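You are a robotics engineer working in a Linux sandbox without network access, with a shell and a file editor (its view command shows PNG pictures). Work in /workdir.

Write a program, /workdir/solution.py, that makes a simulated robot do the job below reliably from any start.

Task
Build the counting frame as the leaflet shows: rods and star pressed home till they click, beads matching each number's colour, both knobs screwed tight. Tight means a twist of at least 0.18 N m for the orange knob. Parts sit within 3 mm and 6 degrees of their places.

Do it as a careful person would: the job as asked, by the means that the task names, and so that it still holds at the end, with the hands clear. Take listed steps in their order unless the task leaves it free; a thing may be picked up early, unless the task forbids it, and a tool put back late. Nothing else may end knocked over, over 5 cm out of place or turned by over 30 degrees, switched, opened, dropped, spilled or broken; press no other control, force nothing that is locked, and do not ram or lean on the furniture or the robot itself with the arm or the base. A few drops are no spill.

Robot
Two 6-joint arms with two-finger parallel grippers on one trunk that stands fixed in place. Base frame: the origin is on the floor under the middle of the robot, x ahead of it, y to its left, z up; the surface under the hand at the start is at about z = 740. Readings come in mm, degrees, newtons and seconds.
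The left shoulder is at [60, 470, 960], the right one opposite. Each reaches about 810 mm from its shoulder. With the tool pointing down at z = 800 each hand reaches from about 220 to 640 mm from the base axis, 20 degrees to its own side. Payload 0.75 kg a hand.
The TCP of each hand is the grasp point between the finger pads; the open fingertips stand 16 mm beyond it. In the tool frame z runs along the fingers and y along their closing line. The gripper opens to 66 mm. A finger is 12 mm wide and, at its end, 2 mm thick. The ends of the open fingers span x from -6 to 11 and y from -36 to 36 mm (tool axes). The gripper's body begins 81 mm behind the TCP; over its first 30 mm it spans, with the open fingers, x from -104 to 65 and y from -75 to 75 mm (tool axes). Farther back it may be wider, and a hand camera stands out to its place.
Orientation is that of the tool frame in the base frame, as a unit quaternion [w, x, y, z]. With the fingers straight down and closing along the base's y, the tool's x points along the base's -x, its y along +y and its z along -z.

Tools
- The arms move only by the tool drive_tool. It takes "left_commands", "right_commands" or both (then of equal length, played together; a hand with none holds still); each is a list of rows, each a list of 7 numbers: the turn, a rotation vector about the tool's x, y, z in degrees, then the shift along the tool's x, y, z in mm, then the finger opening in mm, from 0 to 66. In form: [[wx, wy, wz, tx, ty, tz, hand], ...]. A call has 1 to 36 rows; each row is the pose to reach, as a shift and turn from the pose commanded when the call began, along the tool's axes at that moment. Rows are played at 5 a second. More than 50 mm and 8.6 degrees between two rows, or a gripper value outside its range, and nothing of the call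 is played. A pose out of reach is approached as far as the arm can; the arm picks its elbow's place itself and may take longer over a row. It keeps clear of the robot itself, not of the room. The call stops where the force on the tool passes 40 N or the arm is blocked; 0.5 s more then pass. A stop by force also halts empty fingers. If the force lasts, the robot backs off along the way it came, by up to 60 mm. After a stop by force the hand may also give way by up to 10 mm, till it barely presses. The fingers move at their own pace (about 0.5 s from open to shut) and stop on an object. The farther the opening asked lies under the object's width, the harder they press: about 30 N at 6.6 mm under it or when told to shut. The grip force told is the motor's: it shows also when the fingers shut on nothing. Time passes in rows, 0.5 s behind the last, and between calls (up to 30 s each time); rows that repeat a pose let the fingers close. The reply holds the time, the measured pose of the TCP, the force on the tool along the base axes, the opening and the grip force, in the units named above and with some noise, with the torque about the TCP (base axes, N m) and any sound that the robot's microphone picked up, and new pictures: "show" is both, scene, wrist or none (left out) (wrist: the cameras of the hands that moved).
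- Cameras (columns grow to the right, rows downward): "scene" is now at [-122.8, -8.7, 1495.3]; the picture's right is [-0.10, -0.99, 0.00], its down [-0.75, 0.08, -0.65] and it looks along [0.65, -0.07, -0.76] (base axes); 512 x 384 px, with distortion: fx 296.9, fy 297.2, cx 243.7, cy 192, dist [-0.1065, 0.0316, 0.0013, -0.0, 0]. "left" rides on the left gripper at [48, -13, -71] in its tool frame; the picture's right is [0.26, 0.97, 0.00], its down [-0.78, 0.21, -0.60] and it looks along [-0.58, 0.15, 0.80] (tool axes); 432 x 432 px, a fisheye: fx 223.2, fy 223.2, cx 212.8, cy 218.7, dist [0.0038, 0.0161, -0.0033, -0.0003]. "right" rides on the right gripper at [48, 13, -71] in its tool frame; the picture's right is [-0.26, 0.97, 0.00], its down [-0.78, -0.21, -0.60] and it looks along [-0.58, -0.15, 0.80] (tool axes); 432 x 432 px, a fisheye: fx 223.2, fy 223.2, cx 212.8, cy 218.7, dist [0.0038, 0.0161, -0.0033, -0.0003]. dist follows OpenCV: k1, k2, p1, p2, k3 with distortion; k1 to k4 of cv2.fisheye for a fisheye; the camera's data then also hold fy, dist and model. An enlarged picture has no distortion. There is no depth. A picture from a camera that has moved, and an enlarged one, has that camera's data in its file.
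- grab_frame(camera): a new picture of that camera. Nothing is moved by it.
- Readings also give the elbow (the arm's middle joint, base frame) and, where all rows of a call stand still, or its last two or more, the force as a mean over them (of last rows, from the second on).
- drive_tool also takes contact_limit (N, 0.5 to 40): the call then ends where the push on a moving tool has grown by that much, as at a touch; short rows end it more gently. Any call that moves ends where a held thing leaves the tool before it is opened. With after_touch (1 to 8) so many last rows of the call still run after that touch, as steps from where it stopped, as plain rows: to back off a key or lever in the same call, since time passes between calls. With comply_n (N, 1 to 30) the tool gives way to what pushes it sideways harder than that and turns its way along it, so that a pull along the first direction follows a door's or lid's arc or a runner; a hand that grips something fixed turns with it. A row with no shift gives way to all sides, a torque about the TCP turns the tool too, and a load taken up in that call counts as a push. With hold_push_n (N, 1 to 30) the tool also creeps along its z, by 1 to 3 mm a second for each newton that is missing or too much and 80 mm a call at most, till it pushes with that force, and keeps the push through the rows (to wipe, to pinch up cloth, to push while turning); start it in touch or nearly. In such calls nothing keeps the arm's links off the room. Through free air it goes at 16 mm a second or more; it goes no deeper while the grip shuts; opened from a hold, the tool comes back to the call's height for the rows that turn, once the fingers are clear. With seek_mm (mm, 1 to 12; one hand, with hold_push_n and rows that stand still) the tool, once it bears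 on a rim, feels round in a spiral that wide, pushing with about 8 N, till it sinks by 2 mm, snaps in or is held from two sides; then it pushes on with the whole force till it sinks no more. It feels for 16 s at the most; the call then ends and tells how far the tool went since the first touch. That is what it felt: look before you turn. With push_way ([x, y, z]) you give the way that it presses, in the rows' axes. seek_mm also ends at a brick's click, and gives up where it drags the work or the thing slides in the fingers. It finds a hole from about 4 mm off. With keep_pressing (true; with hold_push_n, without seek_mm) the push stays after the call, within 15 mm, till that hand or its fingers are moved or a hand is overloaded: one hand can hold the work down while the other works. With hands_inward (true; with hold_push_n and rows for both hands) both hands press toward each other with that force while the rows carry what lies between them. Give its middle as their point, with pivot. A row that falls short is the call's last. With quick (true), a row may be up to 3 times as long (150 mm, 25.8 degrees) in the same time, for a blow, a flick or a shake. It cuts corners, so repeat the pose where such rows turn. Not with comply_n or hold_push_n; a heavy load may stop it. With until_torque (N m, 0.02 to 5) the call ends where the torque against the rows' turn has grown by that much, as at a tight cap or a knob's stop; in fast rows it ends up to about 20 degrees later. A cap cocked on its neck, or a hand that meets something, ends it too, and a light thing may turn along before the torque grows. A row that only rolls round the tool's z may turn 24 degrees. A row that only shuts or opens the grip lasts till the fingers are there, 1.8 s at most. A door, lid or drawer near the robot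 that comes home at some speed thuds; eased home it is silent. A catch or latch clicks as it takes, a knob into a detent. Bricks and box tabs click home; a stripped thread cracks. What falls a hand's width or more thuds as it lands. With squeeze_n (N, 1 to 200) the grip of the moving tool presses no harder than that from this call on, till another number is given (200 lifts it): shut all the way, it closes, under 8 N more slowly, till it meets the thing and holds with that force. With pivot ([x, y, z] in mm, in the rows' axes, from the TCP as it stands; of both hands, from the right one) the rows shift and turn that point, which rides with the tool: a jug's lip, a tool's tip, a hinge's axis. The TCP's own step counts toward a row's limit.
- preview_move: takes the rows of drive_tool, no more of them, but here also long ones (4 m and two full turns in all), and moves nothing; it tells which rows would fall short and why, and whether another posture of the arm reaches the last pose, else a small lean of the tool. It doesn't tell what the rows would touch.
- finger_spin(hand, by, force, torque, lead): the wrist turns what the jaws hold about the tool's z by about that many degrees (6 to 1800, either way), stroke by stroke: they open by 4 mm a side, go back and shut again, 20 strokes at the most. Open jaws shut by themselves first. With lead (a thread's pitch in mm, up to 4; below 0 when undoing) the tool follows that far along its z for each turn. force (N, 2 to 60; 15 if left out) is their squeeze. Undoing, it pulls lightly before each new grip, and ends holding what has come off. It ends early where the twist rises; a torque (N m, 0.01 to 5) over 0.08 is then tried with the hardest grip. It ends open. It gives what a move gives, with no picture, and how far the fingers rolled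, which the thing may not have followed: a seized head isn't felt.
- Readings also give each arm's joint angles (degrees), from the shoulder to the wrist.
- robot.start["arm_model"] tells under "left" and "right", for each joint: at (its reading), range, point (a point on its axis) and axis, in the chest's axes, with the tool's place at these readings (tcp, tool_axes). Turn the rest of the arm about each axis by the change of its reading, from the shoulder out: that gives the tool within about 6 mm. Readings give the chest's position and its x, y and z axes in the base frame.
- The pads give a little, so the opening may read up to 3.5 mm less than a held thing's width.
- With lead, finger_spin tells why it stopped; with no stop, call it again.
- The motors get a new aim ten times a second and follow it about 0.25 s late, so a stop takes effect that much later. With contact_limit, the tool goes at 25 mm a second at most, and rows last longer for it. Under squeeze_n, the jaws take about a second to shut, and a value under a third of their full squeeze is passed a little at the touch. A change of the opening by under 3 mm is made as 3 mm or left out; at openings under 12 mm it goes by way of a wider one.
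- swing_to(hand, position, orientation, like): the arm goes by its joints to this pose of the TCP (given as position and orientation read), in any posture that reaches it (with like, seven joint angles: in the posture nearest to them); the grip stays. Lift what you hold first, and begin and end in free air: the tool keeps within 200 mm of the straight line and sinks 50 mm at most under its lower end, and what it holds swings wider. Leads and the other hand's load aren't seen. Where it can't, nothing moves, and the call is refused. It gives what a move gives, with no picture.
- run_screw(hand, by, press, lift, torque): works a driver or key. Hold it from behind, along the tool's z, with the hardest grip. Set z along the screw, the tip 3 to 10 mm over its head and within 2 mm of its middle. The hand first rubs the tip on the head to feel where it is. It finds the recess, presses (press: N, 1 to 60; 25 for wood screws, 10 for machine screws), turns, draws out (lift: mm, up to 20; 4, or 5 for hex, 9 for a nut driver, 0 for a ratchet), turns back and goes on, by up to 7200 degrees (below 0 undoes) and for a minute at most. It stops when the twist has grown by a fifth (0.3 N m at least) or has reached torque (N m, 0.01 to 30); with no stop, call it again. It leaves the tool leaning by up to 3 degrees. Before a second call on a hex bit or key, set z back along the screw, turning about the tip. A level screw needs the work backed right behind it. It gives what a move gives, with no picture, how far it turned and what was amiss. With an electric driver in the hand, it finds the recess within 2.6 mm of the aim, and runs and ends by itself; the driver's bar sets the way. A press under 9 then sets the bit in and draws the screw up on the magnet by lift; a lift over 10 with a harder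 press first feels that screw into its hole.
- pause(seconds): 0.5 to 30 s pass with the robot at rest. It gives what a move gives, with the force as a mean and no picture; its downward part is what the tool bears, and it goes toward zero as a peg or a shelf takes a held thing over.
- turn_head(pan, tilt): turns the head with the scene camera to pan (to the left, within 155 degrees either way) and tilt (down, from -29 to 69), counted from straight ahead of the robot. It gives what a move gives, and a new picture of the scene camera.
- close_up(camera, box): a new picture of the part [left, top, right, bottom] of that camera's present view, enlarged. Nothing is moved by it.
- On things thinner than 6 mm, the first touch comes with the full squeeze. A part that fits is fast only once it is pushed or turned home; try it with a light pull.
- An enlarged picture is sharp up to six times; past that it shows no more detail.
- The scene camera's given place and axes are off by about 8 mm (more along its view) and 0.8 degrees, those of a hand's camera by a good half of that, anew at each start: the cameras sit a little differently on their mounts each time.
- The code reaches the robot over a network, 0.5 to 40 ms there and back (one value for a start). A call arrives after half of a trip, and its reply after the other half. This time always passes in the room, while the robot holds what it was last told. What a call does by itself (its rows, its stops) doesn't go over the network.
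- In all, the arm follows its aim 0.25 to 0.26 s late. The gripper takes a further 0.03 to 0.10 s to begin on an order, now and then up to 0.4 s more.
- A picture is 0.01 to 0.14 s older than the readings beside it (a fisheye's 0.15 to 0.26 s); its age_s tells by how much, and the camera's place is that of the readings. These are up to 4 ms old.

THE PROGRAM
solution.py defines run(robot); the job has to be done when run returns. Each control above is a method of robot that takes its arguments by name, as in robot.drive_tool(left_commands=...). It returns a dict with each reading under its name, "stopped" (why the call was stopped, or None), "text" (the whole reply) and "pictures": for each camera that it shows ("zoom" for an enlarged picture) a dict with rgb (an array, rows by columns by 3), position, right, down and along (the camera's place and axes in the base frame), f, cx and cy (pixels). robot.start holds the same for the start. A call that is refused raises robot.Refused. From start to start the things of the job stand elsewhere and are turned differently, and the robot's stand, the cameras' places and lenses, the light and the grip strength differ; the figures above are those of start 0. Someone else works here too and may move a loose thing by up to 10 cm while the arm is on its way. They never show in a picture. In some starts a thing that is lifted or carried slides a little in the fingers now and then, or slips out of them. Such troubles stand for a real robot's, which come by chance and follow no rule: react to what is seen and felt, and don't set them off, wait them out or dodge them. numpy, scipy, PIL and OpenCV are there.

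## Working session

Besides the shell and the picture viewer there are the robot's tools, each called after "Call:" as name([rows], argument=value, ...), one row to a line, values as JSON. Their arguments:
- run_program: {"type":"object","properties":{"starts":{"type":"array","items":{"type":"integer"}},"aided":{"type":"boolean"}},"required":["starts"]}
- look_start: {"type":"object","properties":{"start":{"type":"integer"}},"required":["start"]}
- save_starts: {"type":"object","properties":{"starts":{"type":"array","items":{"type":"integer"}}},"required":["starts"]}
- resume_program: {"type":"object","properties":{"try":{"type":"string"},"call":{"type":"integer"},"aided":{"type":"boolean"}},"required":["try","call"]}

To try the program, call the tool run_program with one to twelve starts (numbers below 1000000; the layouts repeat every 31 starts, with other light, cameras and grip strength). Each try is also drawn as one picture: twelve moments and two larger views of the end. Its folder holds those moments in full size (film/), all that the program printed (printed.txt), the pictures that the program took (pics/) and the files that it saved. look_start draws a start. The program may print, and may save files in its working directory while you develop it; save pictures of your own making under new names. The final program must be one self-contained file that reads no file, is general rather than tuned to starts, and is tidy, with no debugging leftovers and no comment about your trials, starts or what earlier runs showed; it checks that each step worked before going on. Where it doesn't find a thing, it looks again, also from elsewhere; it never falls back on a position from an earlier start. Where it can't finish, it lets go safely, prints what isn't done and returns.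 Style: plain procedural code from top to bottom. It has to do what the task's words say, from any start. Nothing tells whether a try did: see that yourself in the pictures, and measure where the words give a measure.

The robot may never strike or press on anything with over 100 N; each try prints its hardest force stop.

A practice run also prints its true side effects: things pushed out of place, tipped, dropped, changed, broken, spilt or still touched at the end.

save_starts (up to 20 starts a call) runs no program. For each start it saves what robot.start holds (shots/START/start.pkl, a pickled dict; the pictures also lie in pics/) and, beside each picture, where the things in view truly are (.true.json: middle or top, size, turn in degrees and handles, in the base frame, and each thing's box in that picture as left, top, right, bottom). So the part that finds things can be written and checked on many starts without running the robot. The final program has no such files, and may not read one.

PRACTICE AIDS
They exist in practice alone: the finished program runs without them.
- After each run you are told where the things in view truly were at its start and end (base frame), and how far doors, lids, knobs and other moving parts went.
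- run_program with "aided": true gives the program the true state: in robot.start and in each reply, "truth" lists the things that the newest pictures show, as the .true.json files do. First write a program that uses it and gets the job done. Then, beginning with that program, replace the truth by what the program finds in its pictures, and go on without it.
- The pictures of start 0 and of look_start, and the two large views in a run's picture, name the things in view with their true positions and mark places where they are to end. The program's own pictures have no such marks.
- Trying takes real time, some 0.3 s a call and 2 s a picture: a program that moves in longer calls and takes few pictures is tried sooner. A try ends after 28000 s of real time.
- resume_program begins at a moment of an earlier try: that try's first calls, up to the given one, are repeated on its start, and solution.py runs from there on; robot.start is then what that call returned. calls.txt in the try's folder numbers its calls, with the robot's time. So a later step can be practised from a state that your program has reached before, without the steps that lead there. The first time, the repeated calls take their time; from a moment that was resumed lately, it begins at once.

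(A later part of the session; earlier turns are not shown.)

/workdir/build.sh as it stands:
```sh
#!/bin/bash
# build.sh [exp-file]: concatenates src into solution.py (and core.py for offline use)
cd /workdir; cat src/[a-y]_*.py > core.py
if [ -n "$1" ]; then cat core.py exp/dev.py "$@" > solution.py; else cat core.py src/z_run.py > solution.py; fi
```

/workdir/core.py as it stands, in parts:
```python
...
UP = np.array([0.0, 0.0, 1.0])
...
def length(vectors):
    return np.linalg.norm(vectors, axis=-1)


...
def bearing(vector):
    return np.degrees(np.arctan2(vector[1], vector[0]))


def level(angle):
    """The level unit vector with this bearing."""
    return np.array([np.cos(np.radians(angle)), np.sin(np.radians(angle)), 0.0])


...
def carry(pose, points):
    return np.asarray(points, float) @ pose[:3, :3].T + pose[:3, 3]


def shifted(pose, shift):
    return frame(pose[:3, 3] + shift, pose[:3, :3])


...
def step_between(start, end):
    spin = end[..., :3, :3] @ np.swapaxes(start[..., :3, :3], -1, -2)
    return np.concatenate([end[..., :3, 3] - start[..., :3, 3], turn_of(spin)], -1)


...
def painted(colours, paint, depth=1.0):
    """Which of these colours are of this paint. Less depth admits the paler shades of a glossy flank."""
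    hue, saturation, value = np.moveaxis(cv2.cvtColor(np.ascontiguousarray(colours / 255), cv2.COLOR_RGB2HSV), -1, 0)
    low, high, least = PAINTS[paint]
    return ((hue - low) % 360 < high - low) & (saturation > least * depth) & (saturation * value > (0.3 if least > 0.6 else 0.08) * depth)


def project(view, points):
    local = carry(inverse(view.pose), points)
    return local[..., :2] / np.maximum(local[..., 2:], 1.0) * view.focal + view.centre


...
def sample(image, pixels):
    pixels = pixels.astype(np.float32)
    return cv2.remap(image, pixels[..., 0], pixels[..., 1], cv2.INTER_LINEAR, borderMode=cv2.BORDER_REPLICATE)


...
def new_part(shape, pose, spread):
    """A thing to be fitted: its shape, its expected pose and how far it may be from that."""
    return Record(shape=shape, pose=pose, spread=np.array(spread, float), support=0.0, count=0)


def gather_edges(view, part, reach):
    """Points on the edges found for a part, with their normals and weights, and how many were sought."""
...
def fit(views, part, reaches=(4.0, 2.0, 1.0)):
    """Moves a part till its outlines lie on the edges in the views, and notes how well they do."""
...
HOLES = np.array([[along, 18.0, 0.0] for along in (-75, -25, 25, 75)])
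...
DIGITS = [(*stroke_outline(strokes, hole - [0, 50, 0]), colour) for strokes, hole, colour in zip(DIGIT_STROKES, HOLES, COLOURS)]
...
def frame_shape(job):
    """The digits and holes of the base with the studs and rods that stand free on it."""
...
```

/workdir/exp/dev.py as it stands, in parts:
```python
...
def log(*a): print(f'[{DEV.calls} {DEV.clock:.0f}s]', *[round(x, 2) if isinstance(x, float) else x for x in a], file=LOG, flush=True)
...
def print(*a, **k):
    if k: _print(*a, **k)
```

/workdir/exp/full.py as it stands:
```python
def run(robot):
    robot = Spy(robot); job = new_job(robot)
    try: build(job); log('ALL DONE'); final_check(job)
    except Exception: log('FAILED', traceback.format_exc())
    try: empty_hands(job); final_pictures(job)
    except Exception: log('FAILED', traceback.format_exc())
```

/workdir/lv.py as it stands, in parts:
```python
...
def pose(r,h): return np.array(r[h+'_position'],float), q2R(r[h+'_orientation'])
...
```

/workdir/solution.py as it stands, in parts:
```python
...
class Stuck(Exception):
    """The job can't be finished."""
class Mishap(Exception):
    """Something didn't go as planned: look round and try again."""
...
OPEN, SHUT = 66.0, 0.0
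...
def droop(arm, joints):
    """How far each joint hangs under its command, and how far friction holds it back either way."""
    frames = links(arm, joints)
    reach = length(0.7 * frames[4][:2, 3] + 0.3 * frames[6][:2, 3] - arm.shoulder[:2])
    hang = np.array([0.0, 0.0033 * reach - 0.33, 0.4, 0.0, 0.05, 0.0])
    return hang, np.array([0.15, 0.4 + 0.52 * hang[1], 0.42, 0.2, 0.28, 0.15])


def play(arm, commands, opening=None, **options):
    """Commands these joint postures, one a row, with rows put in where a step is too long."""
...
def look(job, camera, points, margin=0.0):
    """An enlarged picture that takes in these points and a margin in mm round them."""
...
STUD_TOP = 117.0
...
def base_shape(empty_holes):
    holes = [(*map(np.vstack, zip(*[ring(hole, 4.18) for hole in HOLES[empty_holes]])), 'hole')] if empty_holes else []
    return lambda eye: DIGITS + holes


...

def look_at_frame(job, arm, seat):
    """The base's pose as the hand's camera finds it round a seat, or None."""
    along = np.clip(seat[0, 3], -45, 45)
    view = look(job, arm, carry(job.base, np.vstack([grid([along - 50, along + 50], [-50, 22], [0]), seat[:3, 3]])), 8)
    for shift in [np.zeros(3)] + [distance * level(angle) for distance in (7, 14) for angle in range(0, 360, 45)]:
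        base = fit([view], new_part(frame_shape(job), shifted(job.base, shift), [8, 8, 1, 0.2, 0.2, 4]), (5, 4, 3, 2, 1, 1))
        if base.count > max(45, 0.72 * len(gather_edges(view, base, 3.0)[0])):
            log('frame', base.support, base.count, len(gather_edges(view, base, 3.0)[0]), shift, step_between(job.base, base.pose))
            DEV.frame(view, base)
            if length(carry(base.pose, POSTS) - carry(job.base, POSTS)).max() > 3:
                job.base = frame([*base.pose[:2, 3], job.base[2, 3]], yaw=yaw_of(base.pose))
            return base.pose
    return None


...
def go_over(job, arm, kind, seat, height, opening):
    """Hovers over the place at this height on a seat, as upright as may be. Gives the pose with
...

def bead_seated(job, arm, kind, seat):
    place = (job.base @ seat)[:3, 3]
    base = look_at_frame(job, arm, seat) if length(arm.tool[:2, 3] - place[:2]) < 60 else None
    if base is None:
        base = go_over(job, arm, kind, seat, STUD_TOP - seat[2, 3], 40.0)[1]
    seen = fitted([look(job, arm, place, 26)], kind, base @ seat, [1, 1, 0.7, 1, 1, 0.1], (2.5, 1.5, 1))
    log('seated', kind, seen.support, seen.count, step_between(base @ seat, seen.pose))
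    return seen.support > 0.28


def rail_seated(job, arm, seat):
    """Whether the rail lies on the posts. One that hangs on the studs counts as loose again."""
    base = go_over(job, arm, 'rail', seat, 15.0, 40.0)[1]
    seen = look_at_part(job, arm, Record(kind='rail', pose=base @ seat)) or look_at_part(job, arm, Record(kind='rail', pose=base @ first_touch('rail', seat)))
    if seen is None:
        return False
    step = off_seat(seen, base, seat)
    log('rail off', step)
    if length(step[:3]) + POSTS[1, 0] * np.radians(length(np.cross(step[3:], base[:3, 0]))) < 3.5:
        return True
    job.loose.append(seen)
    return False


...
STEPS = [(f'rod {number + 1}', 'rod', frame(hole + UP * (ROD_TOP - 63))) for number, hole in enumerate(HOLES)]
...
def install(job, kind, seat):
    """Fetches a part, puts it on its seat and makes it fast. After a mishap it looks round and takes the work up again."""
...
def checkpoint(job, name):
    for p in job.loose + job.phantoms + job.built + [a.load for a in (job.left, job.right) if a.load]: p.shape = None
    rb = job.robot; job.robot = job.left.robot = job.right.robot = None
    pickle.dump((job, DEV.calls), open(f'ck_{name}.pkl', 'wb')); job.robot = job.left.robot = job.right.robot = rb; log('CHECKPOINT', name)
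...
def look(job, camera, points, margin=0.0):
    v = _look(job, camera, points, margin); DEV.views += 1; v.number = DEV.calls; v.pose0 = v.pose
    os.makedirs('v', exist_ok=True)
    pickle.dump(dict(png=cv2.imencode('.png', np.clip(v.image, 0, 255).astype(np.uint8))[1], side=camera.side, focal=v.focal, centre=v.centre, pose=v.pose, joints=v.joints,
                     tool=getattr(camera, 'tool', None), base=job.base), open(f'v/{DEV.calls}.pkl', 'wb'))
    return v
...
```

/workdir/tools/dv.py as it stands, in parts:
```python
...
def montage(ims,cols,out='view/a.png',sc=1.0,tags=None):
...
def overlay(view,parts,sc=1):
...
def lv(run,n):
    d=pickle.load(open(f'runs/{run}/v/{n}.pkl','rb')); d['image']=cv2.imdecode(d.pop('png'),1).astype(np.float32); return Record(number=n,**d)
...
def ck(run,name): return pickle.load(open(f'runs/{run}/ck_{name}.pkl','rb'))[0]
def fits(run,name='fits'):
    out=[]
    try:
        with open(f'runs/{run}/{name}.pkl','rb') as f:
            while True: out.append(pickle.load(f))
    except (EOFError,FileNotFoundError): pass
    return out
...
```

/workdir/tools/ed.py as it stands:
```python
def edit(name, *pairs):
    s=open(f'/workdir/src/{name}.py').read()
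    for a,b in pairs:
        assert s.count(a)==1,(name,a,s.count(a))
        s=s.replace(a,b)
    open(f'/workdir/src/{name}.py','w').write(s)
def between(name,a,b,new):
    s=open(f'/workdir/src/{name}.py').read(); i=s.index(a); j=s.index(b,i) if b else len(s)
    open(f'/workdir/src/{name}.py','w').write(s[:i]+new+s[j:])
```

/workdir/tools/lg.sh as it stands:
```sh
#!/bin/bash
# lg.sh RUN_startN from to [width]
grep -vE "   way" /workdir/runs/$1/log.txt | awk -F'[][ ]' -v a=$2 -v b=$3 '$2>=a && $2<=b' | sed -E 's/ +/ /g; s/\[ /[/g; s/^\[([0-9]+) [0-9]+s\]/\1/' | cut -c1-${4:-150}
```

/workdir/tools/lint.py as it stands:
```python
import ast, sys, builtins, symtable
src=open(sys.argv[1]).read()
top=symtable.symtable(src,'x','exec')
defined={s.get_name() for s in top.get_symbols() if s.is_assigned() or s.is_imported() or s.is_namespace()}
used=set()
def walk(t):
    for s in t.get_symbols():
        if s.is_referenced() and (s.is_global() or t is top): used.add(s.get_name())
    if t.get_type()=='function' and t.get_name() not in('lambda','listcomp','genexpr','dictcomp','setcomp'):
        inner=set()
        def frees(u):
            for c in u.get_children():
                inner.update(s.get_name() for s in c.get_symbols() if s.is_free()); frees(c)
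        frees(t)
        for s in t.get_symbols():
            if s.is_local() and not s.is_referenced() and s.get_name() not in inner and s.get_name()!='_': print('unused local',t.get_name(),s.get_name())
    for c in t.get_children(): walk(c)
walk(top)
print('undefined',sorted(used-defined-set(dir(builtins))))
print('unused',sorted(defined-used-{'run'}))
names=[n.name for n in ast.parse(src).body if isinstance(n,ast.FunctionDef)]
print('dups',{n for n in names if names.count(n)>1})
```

View /workdir/view/a.png

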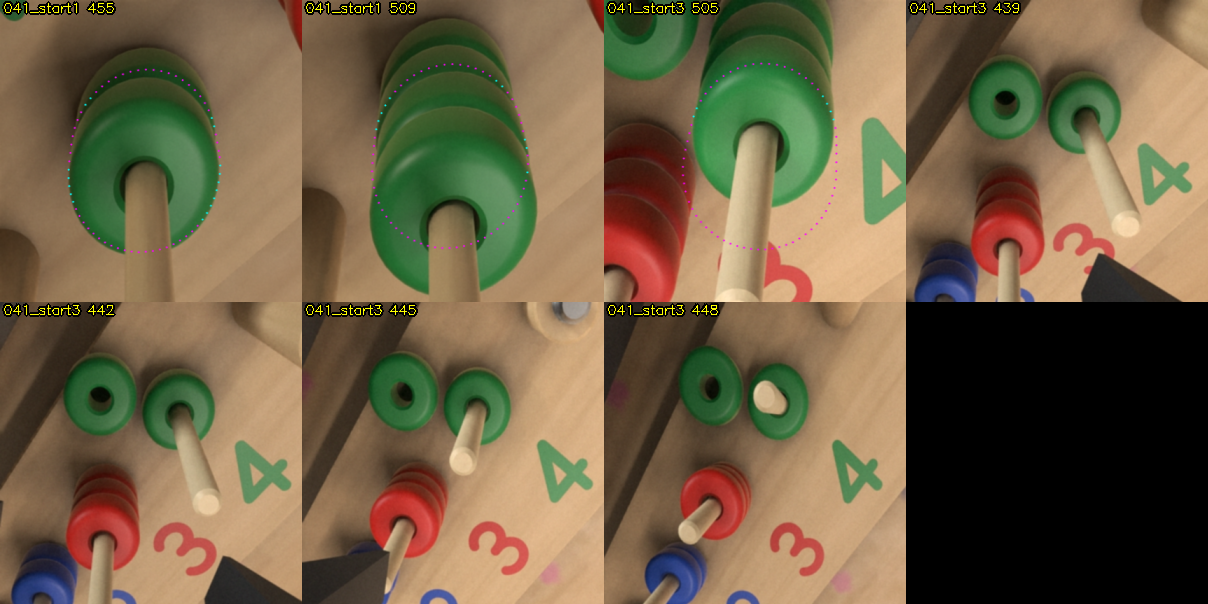

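```bash
cd /workdir && tools/lg.sh 041_start3 405 434 150 | grep -v "way "; cat > tools/g2.py <<'E'
import sys,glob,re; sys.path.insert(0,'/workdir/tools')
from dv import *
def share(view,kind,pose):
    away=bearing(pose[:3,3]-view.pose[:3,3])
    points=[pose[:3,3]+8.5*UP+r*level(away+side*a) for side in (-1,1) for a in range(30,76,5) for r in (10.5,12)]
    return painted(sample(view.image,project(view,np.array([points]))),kind,0.65).mean()
P,N=[],[]
for d in sorted(glob.glob('runs/041_start*')+glob.glob('runs/037_start*')):
    run=d[5:]; F=fits(run)
    for m in re.finditer(r'\[(\d+) \d+s\] seated (\w+) ([\d.]+)',open(d+'/log.txt').read()):
        n=int(m.group(1)); G=[f for f in F if f[0]==n]
        if not G: continue
        v=lv(run,n); pose=G[0][2]; k=m.group(2)
        P.append((round(float(share(v,k,pose)),2),run[1:3]+'s'+run[9:],n,k[0],m.group(3)))
        N.append((round(float(share(v,k,shifted(pose,18*UP))),2),run[1:3]+'s'+run[9:],n,k[0]))
print(len(P),sorted(P)[:12]); print(sorted(N)[::-1][:12])
E
python3 tools/g2.py; python3 tools/dv.py 041_start3 $(ls runs/041_start3/v | sed 's/.pkl//' | sort -n | awk '$1>412 && $1<434' | tr '\n' ' ')
```

```text
405 mate [0. 0. 0.] [-0.24 0.82 0.16 -0. -0. -0.16] depth 12.16 [-1.2 2.5 -0.5] 28.5
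406 slid 45 45.35 [0.3 -1.1 -0.7]
411 frame 0.94 287 303 [0. 0. 0.] [-0.79 -0.04 0.45 0.24 -0.27 0.49]
412 seated green 0.52 34 [-0.27 -0.05 -0.76 -0.12 -0.05 -0. ]
412 CHECKPOINT green_bead_2
412 plans green 5.94 5.94 None
412 PICK green left 5.94 48.0 [-29.73 53.78 61.35 -0.89 66.89 0.28] tilt 0.89 [534.46 198.73 752.97]
415 look green support 0.99 66 step [-0.76 -1.39 2.91 -1.32 -0.58 0. ]
416 settle [-1.39 1.12 1.82 -0. 0. 0. ]
417 grip 28.7 [1.28 -0.74 -1.73 0.17 0.06 -0.03] 23.7
418 hover 2.96 [-64.26 21.56 92.42 -0.02 67.78 -6.18]
421 frame 0.27 69 88 [-9.9 -9.9 0. ] [-14.14 -11.81 0.46 0.05 0. -2.09]
422 load green support 0.79 54 1 step [-0.14 -0.56 -1.01 0.51 1.38 -0.03] grip [1.29 -0.56 9.75]
422 hover 2.94 [-66.45 21.68 92.44 0.7 66.31 -6.55]
425 frame 0.22 64 87 [-7. 0. 0.] [6.05 -0.09 -0.27 -0.04 0.04 8.36]
426 load green support 0.76 52 1 step [0.02 0. -0.07 0.34 0.52 -0.04] grip [1.31 -0.56 9.68]
426 hover 2.98 [-67.3 21.55 92.69 0.95 65.62 -0.83]
429 frame 0.24 65 90 [-4.95 4.95 0. ] [-3.83 6.34 -0.24 0.03 0.08 1.12]
430 load green support 0.75 51 1 step [-0.01 -0. -0.01 0.26 0.15 -0.05] grip [1.29 -0.56 9.67]
431 settle [-1.02 2.89 0.66 -0. -0. -0.19]
432 settle [0.29 0.33 0.66 0. -0. 0.13]
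433 mate [0. 0. 0.] [0.4 1.2 -1.67 0. 0. 0.24] depth 10.33 [-1.9 -0.9 0.2] 28.7
434 slid 45 41.91 [-1. -3.1 0.9]
204 [(0.0, '41s3', 485, 'g', '0.3'), (0.0, '41s3', 505, 'g', '0.09'), (0.17, '41s3', 465, 'g', '0.36'), (0.97, '37s1', 423, 'p', '0.52'), (0.97, '37s11', 309, 'b', '0.53'), (0.97, '37s11', 330, 'b', '0.39'), (0.97, '37s11', 442, 'r', '0.59'), (0.97, '41s12', 311, 'b', '0.53'), (1.0, '37s1', 446, 'b', '0.52'), (1.0, '37s1', 467, 'b', '0.51'), (1.0, '37s1', 487, 'r', '0.48'), (1.0, '37s1', 508, 'r', '0.48')]
[(1.0, '41s1', 564, 'g'), (1.0, '41s1', 509, 'g'), (1.0, '41s1', 488, 'g'), (0.28, '37s11', 496, 'g'), (0.23, '41s3', 306, 'b'), (0.23, '37s11', 476, 'g'), (0.2, '37s11', 442, 'r'), (0.17, '41s8', 324, 'b'), (0.15, '37s5', 344, 'b'), (0.15, '37s11', 369, 'r'), (0.12, '41s18', 378, 'r'), (0.12, '41s14', 382, 'r')]
[415, 421, 422, 425, 426, 429, 430]
```

View /workdir/view/a.png

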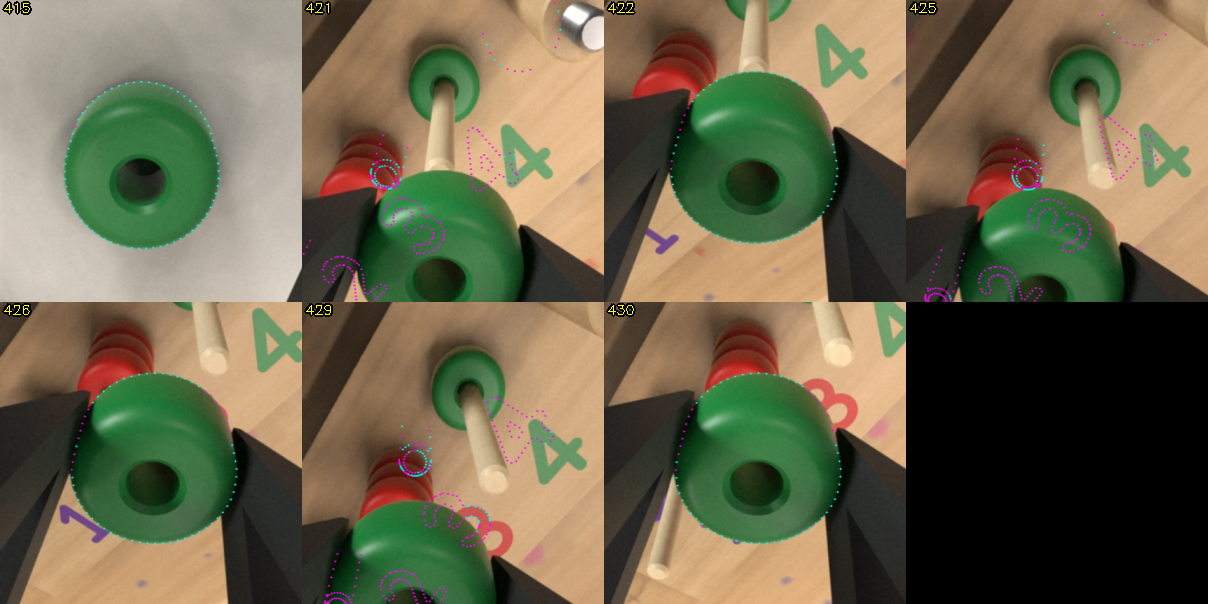

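```bash
cd /workdir && grep -n "def base_shape" -A16 src/d_base.py; grep -h "\] frame" runs/041_start*/log.txt runs/040*/log.txt | awk '{s=($7=="[0."&&$8=="0.")?"plain":"shift"; print s,$4,$5,$6}' | sort -k1,1 -k2,2n | awk '{n[$1]++; if(n[$1]<=14) print}' | tr '\n' ';'; cat > tools/g3.py <<'E'
import sys,glob,re; sys.path.insert(0,'/workdir/tools')
from dv import *
run='041_start3'; job=ck(run,'green_bead_2'); v=lv(run,421); v.camera=job.left
for start in (job.base,):
    base = fit([v], new_part(frame_shape(job), start, [8, 8, 1, 0.2, 0.2, 4]), (5, 4, 3, 2, 1, 1))
    print(base.support,base.count,len(gather_edges(v,base,3.0)[0]),step_between(job.base,base.pose))
montage([overlay(v,[base]),overlay(v,[new_part(frame_shape(job),job.base,[1]*6)])],2,sc=1.2)
E
python3 tools/g3.py
```

```text
46:def base_shape(empty_holes):
47-    holes = [(*map(np.vstack, zip(*[ring(hole, 4.18) for hole in HOLES[empty_holes]])), 'hole')] if empty_holes else []
48-    return lambda eye: DIGITS + holes
49-
50-
51-def base_guesses(view, height):
52-    """Poses of the base at which patches of the digits' paints stand in a row, the best first."""
53-    spots = [patches(view, painted(view.image, colour), height, 40, 520) for colour in COLOURS]
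54-    guesses = []
55-    for first, second in itertools.combinations(range(4), 2):
56-        model = DIGIT_MIDDLES[second] - DIGIT_MIDDLES[first]
57-        for one, other in itertools.product(spots[first], spots[second]):
58-            scale = length(other - one) / length(model)
59-            if not 0.75 < scale < 1.33:
60-                continue
61-            axes = turn(UP * (bearing(other - one) - bearing(model)))
62-            places = one + scale * (DIGIT_MIDDLES - DIGIT_MIDDLES[first]) @ axes.T
plain 0.25 81 91;plain 0.26 85 96;plain 0.28 91 98;plain 0.31 102 141;plain 0.33 107 148;plain 0.39 140 185;plain 0.41 91 94;plain 0.42 63 63;plain 0.43 95 94;plain 0.49 109 110;plain 0.49 110 116;plain 0.49 111 111;plain 0.52 91 95;plain 0.53 87 90;shift 0.22 64 87;shift 0.24 65 90;shift 0.27 69 88;0.26380368098159507 86 130 [-0.33 -0.32  0.27 -0.02 -0.08  0.83]
```

View /workdir/view/a.png

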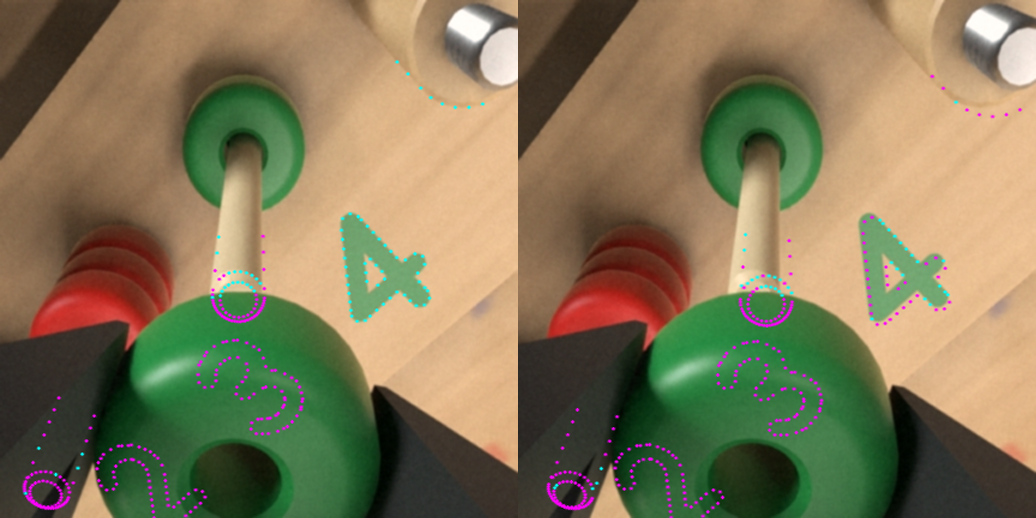

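```bash
cd /workdir && cat > tools/g4.py <<'E'
import sys,glob,re; sys.path.insert(0,'/workdir/tools')
from dv import *
from multiprocessing import Pool
def digit(v,pose):
    e,s=gather_edges(v,new_part(lambda eye:DIGITS,pose,[1]*6),3.0)
    return int(np.sum(np.abs(e[:,6])<2.5*e[:,7])),len(e)
def one(d):
    run=d[5:]; A,B=[],[]; rng=np.random.default_rng(0)
    for n,P,S in fits(run,'frames'):
        v=lv(run,n); c,f=digit(v,P); A.append((c,round(c/max(f,1),2),run[1:3]+'s'+run[9:],n))
        if rng.random()<.5:
            b=fit([v], new_part(lambda e:S, shifted(P,rng.uniform(8,22)*level(rng.uniform(0,360))), [8, 8, 1, 0.2, 0.2, 4]), (5, 4, 3, 2, 1, 1))
            err=length(carry(b.pose,HOLES)-carry(P,HOLES)).max(); c,f=digit(v,b.pose)
            if err>2: B.append((c,round(c/max(f,1),2),round(float(err),1),run[1:3]+'s'+run[9:],n))
    return A,B
R=Pool(2).map(one,sorted(glob.glob('runs/041_start*')))
A=sum((r[0] for r in R),[]); B=sum((r[1] for r in R),[])
print(len(A),'count',sorted(A)[:14]); print('ratio',sorted(A,key=lambda a:a[1])[:14])
print(len(B),'wrong',sorted([b for b in B if b[0]>=25],key=lambda b:-b[1])[:16])
E
time python3 tools/g4.py
```

```text
393 count [(3, 0.3, '41s3', 421), (3, 0.43, '41s3', 425), (18, 0.62, '41s3', 429), (48, 1.0, '41s13', 165), (49, 1.0, '41s3', 401), (49, 1.0, '41s7', 459), (51, 0.94, '41s13', 400), (52, 0.91, '41s15', 456), (53, 0.93, '41s15', 437), (55, 0.9, '41s3', 139), (55, 0.96, '41s15', 417), (55, 0.98, '41s15', 166), (56, 1.0, '41s7', 468), (61, 0.97, '41s13', 536)]
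ratio [(3, 0.3, '41s3', 421), (3, 0.43, '41s3', 425), (18, 0.62, '41s3', 429), (102, 0.9, '41s13', 438), (55, 0.9, '41s3', 139), (52, 0.91, '41s15', 456), (91, 0.93, '41s13', 419), (53, 0.93, '41s15', 437), (51, 0.94, '41s13', 400), (137, 0.94, '41s13', 467), (140, 0.95, '41s13', 388), (92, 0.95, '41s13', 482), (55, 0.96, '41s15', 417), (98, 0.96, '41s15', 524)]
154 wrong [(33, 0.66, 16.5, '41s7', 174), (33, 0.65, 18.2, '41s18', 556), (33, 0.63, 16.7, '41s0', 188), (29, 0.63, 16.8, '41s14', 738), (31, 0.63, 16.5, '41s19', 173), (36, 0.62, 15.7, '41s18', 348), (29, 0.6, 17.0, '41s14', 351), (30, 0.58, 23.8, '41s19', 528), (27, 0.57, 14.4, '41s12', 729), (27, 0.55, 17.4, '41s8', 353), (25, 0.52, 16.9, '41s7', 335), (26, 0.51, 19.3, '41s0', 335), (26, 0.5, 14.0, '41s3', 328), (26, 0.49, 30.6, '41s12', 352), (28, 0.49, 23.7, '41s19', 298), (25, 0.48, 20.2, '41s1', 370)]
real	0m9.219s
user	0m16.500s
sys	0m0.382s
```

```bash
cd /workdir && cat > /tmp/e6.py <<'E'
import sys; sys.path.insert(0,'/workdir/tools')
from ed import *
edit('k_place',
('''def look_at_frame(job, arm, seat):''','''def borne_out(view, shape, pose, share):
    """Whether a good number of a shape's edges show, with this share of them lying right on it."""
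    edges = gather_edges(view, Record(shape=shape, pose=pose), 3.0)[0]
    log('   borne', np.sum(np.abs(edges[:, 6]) < 2.5 * edges[:, 7]), len(edges))
    return np.sum(np.abs(edges[:, 6]) < 2.5 * edges[:, 7]) > max(35, share * len(edges))


def look_at_frame(job, arm, seat):'''),
("        if base.count > max(45, 0.72 * len(gather_edges(view, base, 3.0)[0])):","        if borne_out(view, base_shape([]), base.pose, 0.8) and borne_out(view, base.shape, base.pose, 0.55):"))
between('l_fasten','def bead_seated','def rail_seated','''def bead_seated(job, arm, kind, seat):
    """Whether the bead's paint shows on the far side of its top, where no lower bead is seen."""
    place = (job.base @ seat)[:3, 3]
    base = look_at_frame(job, arm, seat) if length(arm.tool[:2, 3] - place[:2]) < 60 else None
    if base is None:
        base = go_over(job, arm, kind, seat, STUD_TOP - seat[2, 3], 40.0)[1]
    view = look(job, arm, place, 26)
    away = bearing(place - view.pose[:3, 3])
    rim = [[carry(base @ seat, UP * 8.5) + 11.3 * level(away + side * angle) for angle in range(30, 76, 5)] for side in (-1, 1)]
    log('seated', kind, painted(sample(view.image, project(view, np.array(rim))), kind, 0.65).mean())
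    return painted(sample(view.image, project(view, np.array(rim))), kind, 0.65).mean() > 0.6


''')
E
python3 /tmp/e6.py; cat > exp/drop.py <<'E'


# fault injection: opens the fingers somewhere along a loaded travel or lift
DROP = Record(armed=False, rng=None, plan={}, count={}, stock=0)
_follow, _travel = follow, travel
def travel(job, arm, goal, opening=None):
    if arm.load and length(goal[:2, 3] - arm.tool[:2, 3]) > 120:
        k = arm.load.kind; DROP.count[k] = DROP.count.get(k, 0) + 1
        DROP.armed = DROP.count[k] in DROP.plan.get(k, ())
    _travel(job, arm, goal, opening); DROP.armed = False
def follow(arm, path, opening=None):
    if DROP.armed and len(path) > 4:
        DROP.armed = False
        cut = int(np.clip(DROP.rng.uniform(0.1, 1.0) * len(path), 1, len(path) - 1)); last = arm.joints; cs = []
        for joints in path:
            hang, friction = droop(arm, joints); cs.append(joints - hang + friction * np.clip((joints - last) / 0.1, -1, 1)); last = joints
        play(arm, cs[:cut]); log('INJECTED DROP', arm.load.kind, (arm.tool @ arm.load.grip)[:3, 3])
        play(arm, [cs[cut - 1]] * 3, arm.width + 12); play(arm, [cs[cut - 1]] * 3, SHUT)
        raise Mishap('the held thing left the tool')
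    _follow(arm, path, opening)
_new_job, _take_stock, _assemble = new_job, take_stock, assemble
def take_stock(job, kind):
    DROP.stock += 1
    if DROP.stock > 9: raise Stuck('enough')
    _take_stock(job, kind)
def new_job(robot):
    DROP.rng = rng = np.random.default_rng(int(abs(robot.start['left_position'][0] * 1000)))
    return _new_job(robot)
def assemble(job):
    rng = DROP.rng; mode = MODE(rng); DROP.count = {}
    if mode == 'top':
        DROP.plan = {'rail': (1,), 'knob': (int(rng.integers(1, 3)),), 'star': (1,)}; steps = STEPS[14:]
    elif mode == 'beads':
        DROP.plan = {'purple': (1,), 'blue': (2,), 'red': (int(rng.integers(1, 4)),)}; steps = STEPS[:10]
    else:
        DROP.plan = {'rod': (int(rng.integers(1, 5)), int(rng.integers(6, 10)))}; steps = STEPS[:4]
    log('PLAN', mode, DROP.plan)
    for name, kind, seat in steps:
        checkpoint(job, name.replace(' ', '_'))
        install(job, kind, seat)
        job.built.append(Record(kind=kind, pose=seat))
        if kind == 'rod': job.empty_holes = job.empty_holes[1:]
    if mode != 'top': globals()['final_check'] = lambda job: None
E
echo "MODE = lambda rng: ['top', 'top', 'beads', 'beads', 'rods'][int(rng.integers(0, 5))]" > exp/m1.py; ./build.sh exp/full.py exp/drop.py exp/m1.py; python3 tools/lint.py solution.py | tail -3; python3 - <<'E'
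import pickle,glob,numpy as np
for f in sorted(glob.glob('/workdir/shots/*/start.pkl'),key=lambda f:int(f.split('/')[-2])):
    s=pickle.load(open(f,'rb')); rng=np.random.default_rng(int(abs(s['left_position'][0]*1000))); print(f.split('/')[-2],['top', 'top', 'beads', 'beads', 'rods'][int(rng.integers(0, 5))],end='; ')
E
cat tools/sum.sh
```

```text
undefined []
unused ['_', '_assemble', 'balls_of', 'restore', 'star_point', 'stroke_outline', 'time']
dups {'take_stock', 'travel', 'new_job', 'assemble', 'fitted', 'follow', 'look'}
0 beads; 1 top; 2 beads; 3 top; 4 beads; 5 top; 6 beads; 7 rods; 8 rods; 9 top; 10 beads; 11 rods; 12 beads; 13 rods; 14 top; 15 rods; 16 top; 17 top; 18 beads; 19 top; 31 rods; 32 beads; 33 top; 34 top; #!/bin/bash
for d in /workdir/runs/$1_*; do echo "== $(basename $d) $(grep -m1 -oE '^\[[0-9 s]+\] grip [0-9. ]+$' $d/log.txt)"; grep -E "MISHAP|FAILED|ALL DONE|TWIST|NOT THERE|Stuck|Error|FINAL|  \* " $d/log.txt | grep -vE "heard: snap$|torque grew|stops so far: [0-9]+, the hardest at [0-9]+ N$" | cut -c1-${2:-170} | head -${3:-14}; done
```

```bash
cd /workdir && cat exp/drop.py exp/m1.py exp/full.py && wc -l src/*.py && tail -40 solution.py
```

```text
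# fault injection: opens the fingers somewhere along a loaded travel or lift
DROP = Record(armed=False, rng=None, plan={}, count={}, stock=0)
_follow, _travel = follow, travel
def travel(job, arm, goal, opening=None):
    if arm.load and length(goal[:2, 3] - arm.tool[:2, 3]) > 120:
        k = arm.load.kind; DROP.count[k] = DROP.count.get(k, 0) + 1
        DROP.armed = DROP.count[k] in DROP.plan.get(k, ())
    _travel(job, arm, goal, opening); DROP.armed = False
def follow(arm, path, opening=None):
    if DROP.armed and len(path) > 4:
        DROP.armed = False
        cut = int(np.clip(DROP.rng.uniform(0.1, 1.0) * len(path), 1, len(path) - 1)); last = arm.joints; cs = []
        for joints in path:
            hang, friction = droop(arm, joints); cs.append(joints - hang + friction * np.clip((joints - last) / 0.1, -1, 1)); last = joints
        play(arm, cs[:cut]); log('INJECTED DROP', arm.load.kind, (arm.tool @ arm.load.grip)[:3, 3])
        play(arm, [cs[cut - 1]] * 3, arm.width + 12); play(arm, [cs[cut - 1]] * 3, SHUT)
        raise Mishap('the held thing left the tool')
    _follow(arm, path, opening)
_new_job, _take_stock, _assemble = new_job, take_stock, assemble
def take_stock(job, kind):
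    DROP.stock += 1
    if DROP.stock > 9: raise Stuck('enough')
    _take_stock(job, kind)
def new_job(robot):
    DROP.rng = rng = np.random.default_rng(int(abs(robot.start['left_position'][0] * 1000)))
    return _new_job(robot)
def assemble(job):
    rng = DROP.rng; mode = MODE(rng); DROP.count = {}
    if mode == 'top':
        DROP.plan = {'rail': (1,), 'knob': (int(rng.integers(1, 3)),), 'star': (1,)}; steps = STEPS[14:]
    elif mode == 'beads':
        DROP.plan = {'purple': (1,), 'blue': (2,), 'red': (int(rng.integers(1, 4)),)}; steps = STEPS[:10]
    else:
        DROP.plan = {'rod': (int(rng.integers(1, 5)), int(rng.integers(6, 10)))}; steps = STEPS[:4]
    log('PLAN', mode, DROP.plan)
    for name, kind, seat in steps:
        checkpoint(job, name.replace(' ', '_'))
        install(job, kind, seat)
        job.built.append(Record(kind=kind, pose=seat))
        if kind == 'rod': job.empty_holes = job.empty_holes[1:]
    if mode != 'top': globals()['final_check'] = lambda job: None
MODE = lambda rng: ['top', 'top', 'beads', 'beads', 'rods'][int(rng.integers(0, 5))]
def run(robot):
    robot = Spy(robot); job = new_job(robot)
    try: build(job); log('ALL DONE'); final_check(job)
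    except Exception: log('FAILED', traceback.format_exc())
    try: empty_hands(job); final_pictures(job)
    except Exception: log('FAILED', traceback.format_exc())
   168 src/a_geometry.py
   130 src/b_motion.py
   207 src/c_vision.py
    80 src/d_base.py
   127 src/e_calibration.py
   283 src/f_parts.py
   133 src/g_survey.py
   156 src/h_hand.py
    63 src/h_search.py
   142 src/i_drag.py
   306 src/j_pick.py
   201 src/k_place.py
   154 src/l_fasten.py
   102 src/m_job.py
    11 src/z_run.py
  2263 total
_follow, _travel = follow, travel
def travel(job, arm, goal, opening=None):
    if arm.load and length(goal[:2, 3] - arm.tool[:2, 3]) > 120:
        k = arm.load.kind; DROP.count[k] = DROP.count.get(k, 0) + 1
        DROP.armed = DROP.count[k] in DROP.plan.get(k, ())
    _travel(job, arm, goal, opening); DROP.armed = False
def follow(arm, path, opening=None):
    if DROP.armed and len(path) > 4:
        DROP.armed = False
        cut = int(np.clip(DROP.rng.uniform(0.1, 1.0) * len(path), 1, len(path) - 1)); last = arm.joints; cs = []
        for joints in path:
            hang, friction = droop(arm, joints); cs.append(joints - hang + friction * np.clip((joints - last) / 0.1, -1, 1)); last = joints
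        play(arm, cs[:cut]); log('INJECTED DROP', arm.load.kind, (arm.tool @ arm.load.grip)[:3, 3])
        play(arm, [cs[cut - 1]] * 3, arm.width + 12); play(arm, [cs[cut - 1]] * 3, SHUT)
        raise Mishap('the held thing left the tool')
    _follow(arm, path, opening)
_new_job, _take_stock, _assemble = new_job, take_stock, assemble
def take_stock(job, kind):
    DROP.stock += 1
    if DROP.stock > 9: raise Stuck('enough')
    _take_stock(job, kind)
def new_job(robot):
    DROP.rng = rng = np.random.default_rng(int(abs(robot.start['left_position'][0] * 1000)))
    return _new_job(robot)
def assemble(job):
    rng = DROP.rng; mode = MODE(rng); DROP.count = {}
    if mode == 'top':
        DROP.plan = {'rail': (1,), 'knob': (int(rng.integers(1, 3)),), 'star': (1,)}; steps = STEPS[14:]
    elif mode == 'beads':
        DROP.plan = {'purple': (1,), 'blue': (2,), 'red': (int(rng.integers(1, 4)),)}; steps = STEPS[:10]
    else:
        DROP.plan = {'rod': (int(rng.integers(1, 5)), int(rng.integers(6, 10)))}; steps = STEPS[:4]
    log('PLAN', mode, DROP.plan)
    for name, kind, seat in steps:
        checkpoint(job, name.replace(' ', '_'))
        install(job, kind, seat)
        job.built.append(Record(kind=kind, pose=seat))
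        if kind == 'rod': job.empty_holes = job.empty_holes[1:]
    if mode != 'top': globals()['final_check'] = lambda job: None
MODE = lambda rng: ['top', 'top', 'beads', 'beads', 'rods'][int(rng.integers(0, 5))]
```

```bash
cd /workdir && ./build.sh exp/full.py exp/drop.py exp/m1.py && python3 tools/lint.py solution.py | tail -3; cat tools/sum.sh; cat exp/dev.py
```

```text
undefined []
unused ['_', '_assemble', 'balls_of', 'restore', 'star_point', 'stroke_outline', 'time']
dups {'follow', 'assemble', 'fitted', 'travel', 'look', 'new_job', 'take_stock'}
#!/bin/bash
for d in /workdir/runs/$1_*; do echo "== $(basename $d) $(grep -m1 -oE '^\[[0-9 s]+\] grip [0-9. ]+$' $d/log.txt)"; grep -E "MISHAP|FAILED|ALL DONE|TWIST|NOT THERE|Stuck|Error|FINAL|  \* " $d/log.txt | grep -vE "heard: snap$|torque grew|stops so far: [0-9]+, the hardest at [0-9]+ N$" | cut -c1-${2:-170} | head -${3:-14}; done


import pickle, time, os, traceback
np.set_printoptions(precision=2, suppress=True, linewidth=200)
LOG = open('log.txt', 'w')
DEV = Record(calls=0, clock=0, views=0)
def log(*a): print(f'[{DEV.calls} {DEV.clock:.0f}s]', *[round(x, 2) if isinstance(x, float) else x for x in a], file=LOG, flush=True)
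class Spy:
    def __init__(self, robot): self.robot, self.start, self.Refused = robot, robot.start, robot.Refused
    def __getattr__(self, name):
        def call(**kw):
            r = getattr(self.robot, name)(**kw); DEV.calls += 1; DEV.clock = r.get('clock', DEV.clock); DEV.last = r
            extra = [l for l in r['text'].split('\n') if l and not l.startswith(('left_', 'right_', 'chest', 'head', 'clock', 'left j', 'right j', 'picture'))]
            extra = [l.replace('(the readings are from after the stop); the commanded pose is now the measured one', '') for l in extra if not l.startswith('stops so far')]
            if extra and name != 'close_up': log('  *', name, ' | '.join(extra)[:400])
            return r
        return call
def checkpoint(job, name):
    for p in job.loose + job.phantoms + job.built + [a.load for a in (job.left, job.right) if a.load]: p.shape = None
    rb = job.robot; job.robot = job.left.robot = job.right.robot = None
    pickle.dump((job, DEV.calls), open(f'ck_{name}.pkl', 'wb')); job.robot = job.left.robot = job.right.robot = rb; log('CHECKPOINT', name)
def restore(robot, path):
    job, DEV.calls = pickle.load(open(path, 'rb')); job.robot = job.left.robot = job.right.robot = robot; job.left.adrift = job.right.adrift = True; job.left.clicked = job.right.clicked = job.left.still = job.right.still = False; return job
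_look = look
def look(job, camera, points, margin=0.0):
    v = _look(job, camera, points, margin); DEV.views += 1; v.number = DEV.calls; v.pose0 = v.pose
    os.makedirs('v', exist_ok=True)
    pickle.dump(dict(png=cv2.imencode('.png', np.clip(v.image, 0, 255).astype(np.uint8))[1], side=camera.side, focal=v.focal, centre=v.centre, pose=v.pose, joints=v.joints,
                     tool=getattr(camera, 'tool', None), base=job.base), open(f'v/{DEV.calls}.pkl', 'wb'))
    return v
_fitted = fitted
def fitted(views, kind, pose, spread, *a, **k):
    p = _fitted(views, kind, pose, spread, *a, **k)
    if len(views) == 1 and hasattr(views[0], 'number') and (views[0].camera.side != 'scene' or p.support > .6):
        with open('fits.pkl', 'ab') as f: pickle.dump((views[0].number, kind, pose, views[0].pose0 @ inverse(views[0].pose) @ p.pose, p.support), f)
    return p
def _frame(view, base):
    with open('frames.pkl', 'ab') as f:
        pickle.dump((view.number, base.pose, base.shape(carry(inverse(base.pose), view.pose[:3, 3]))), f)
DEV.frame = _frame
def final_pictures(job):
    look(job, job.scene, carry(job.base, grid([-150, 150], [-65, 65], [0, 135])))
def final_check(job):
    name, kind, seat = STEPS[-1]
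    arm = nearest_arm(job, job.base[:3, 3])
    base = go_over(job, arm, kind, seat, 8.0, 40.0)[1]
    seen = look_at_part(job, arm, Record(kind=kind, pose=base @ seat))
    log('FINAL star off', None if seen is None else off_seat(seen, base, seat))
    retire(job, arm)
_print = print
def print(*a, **k):
    if k: _print(*a, **k)
```

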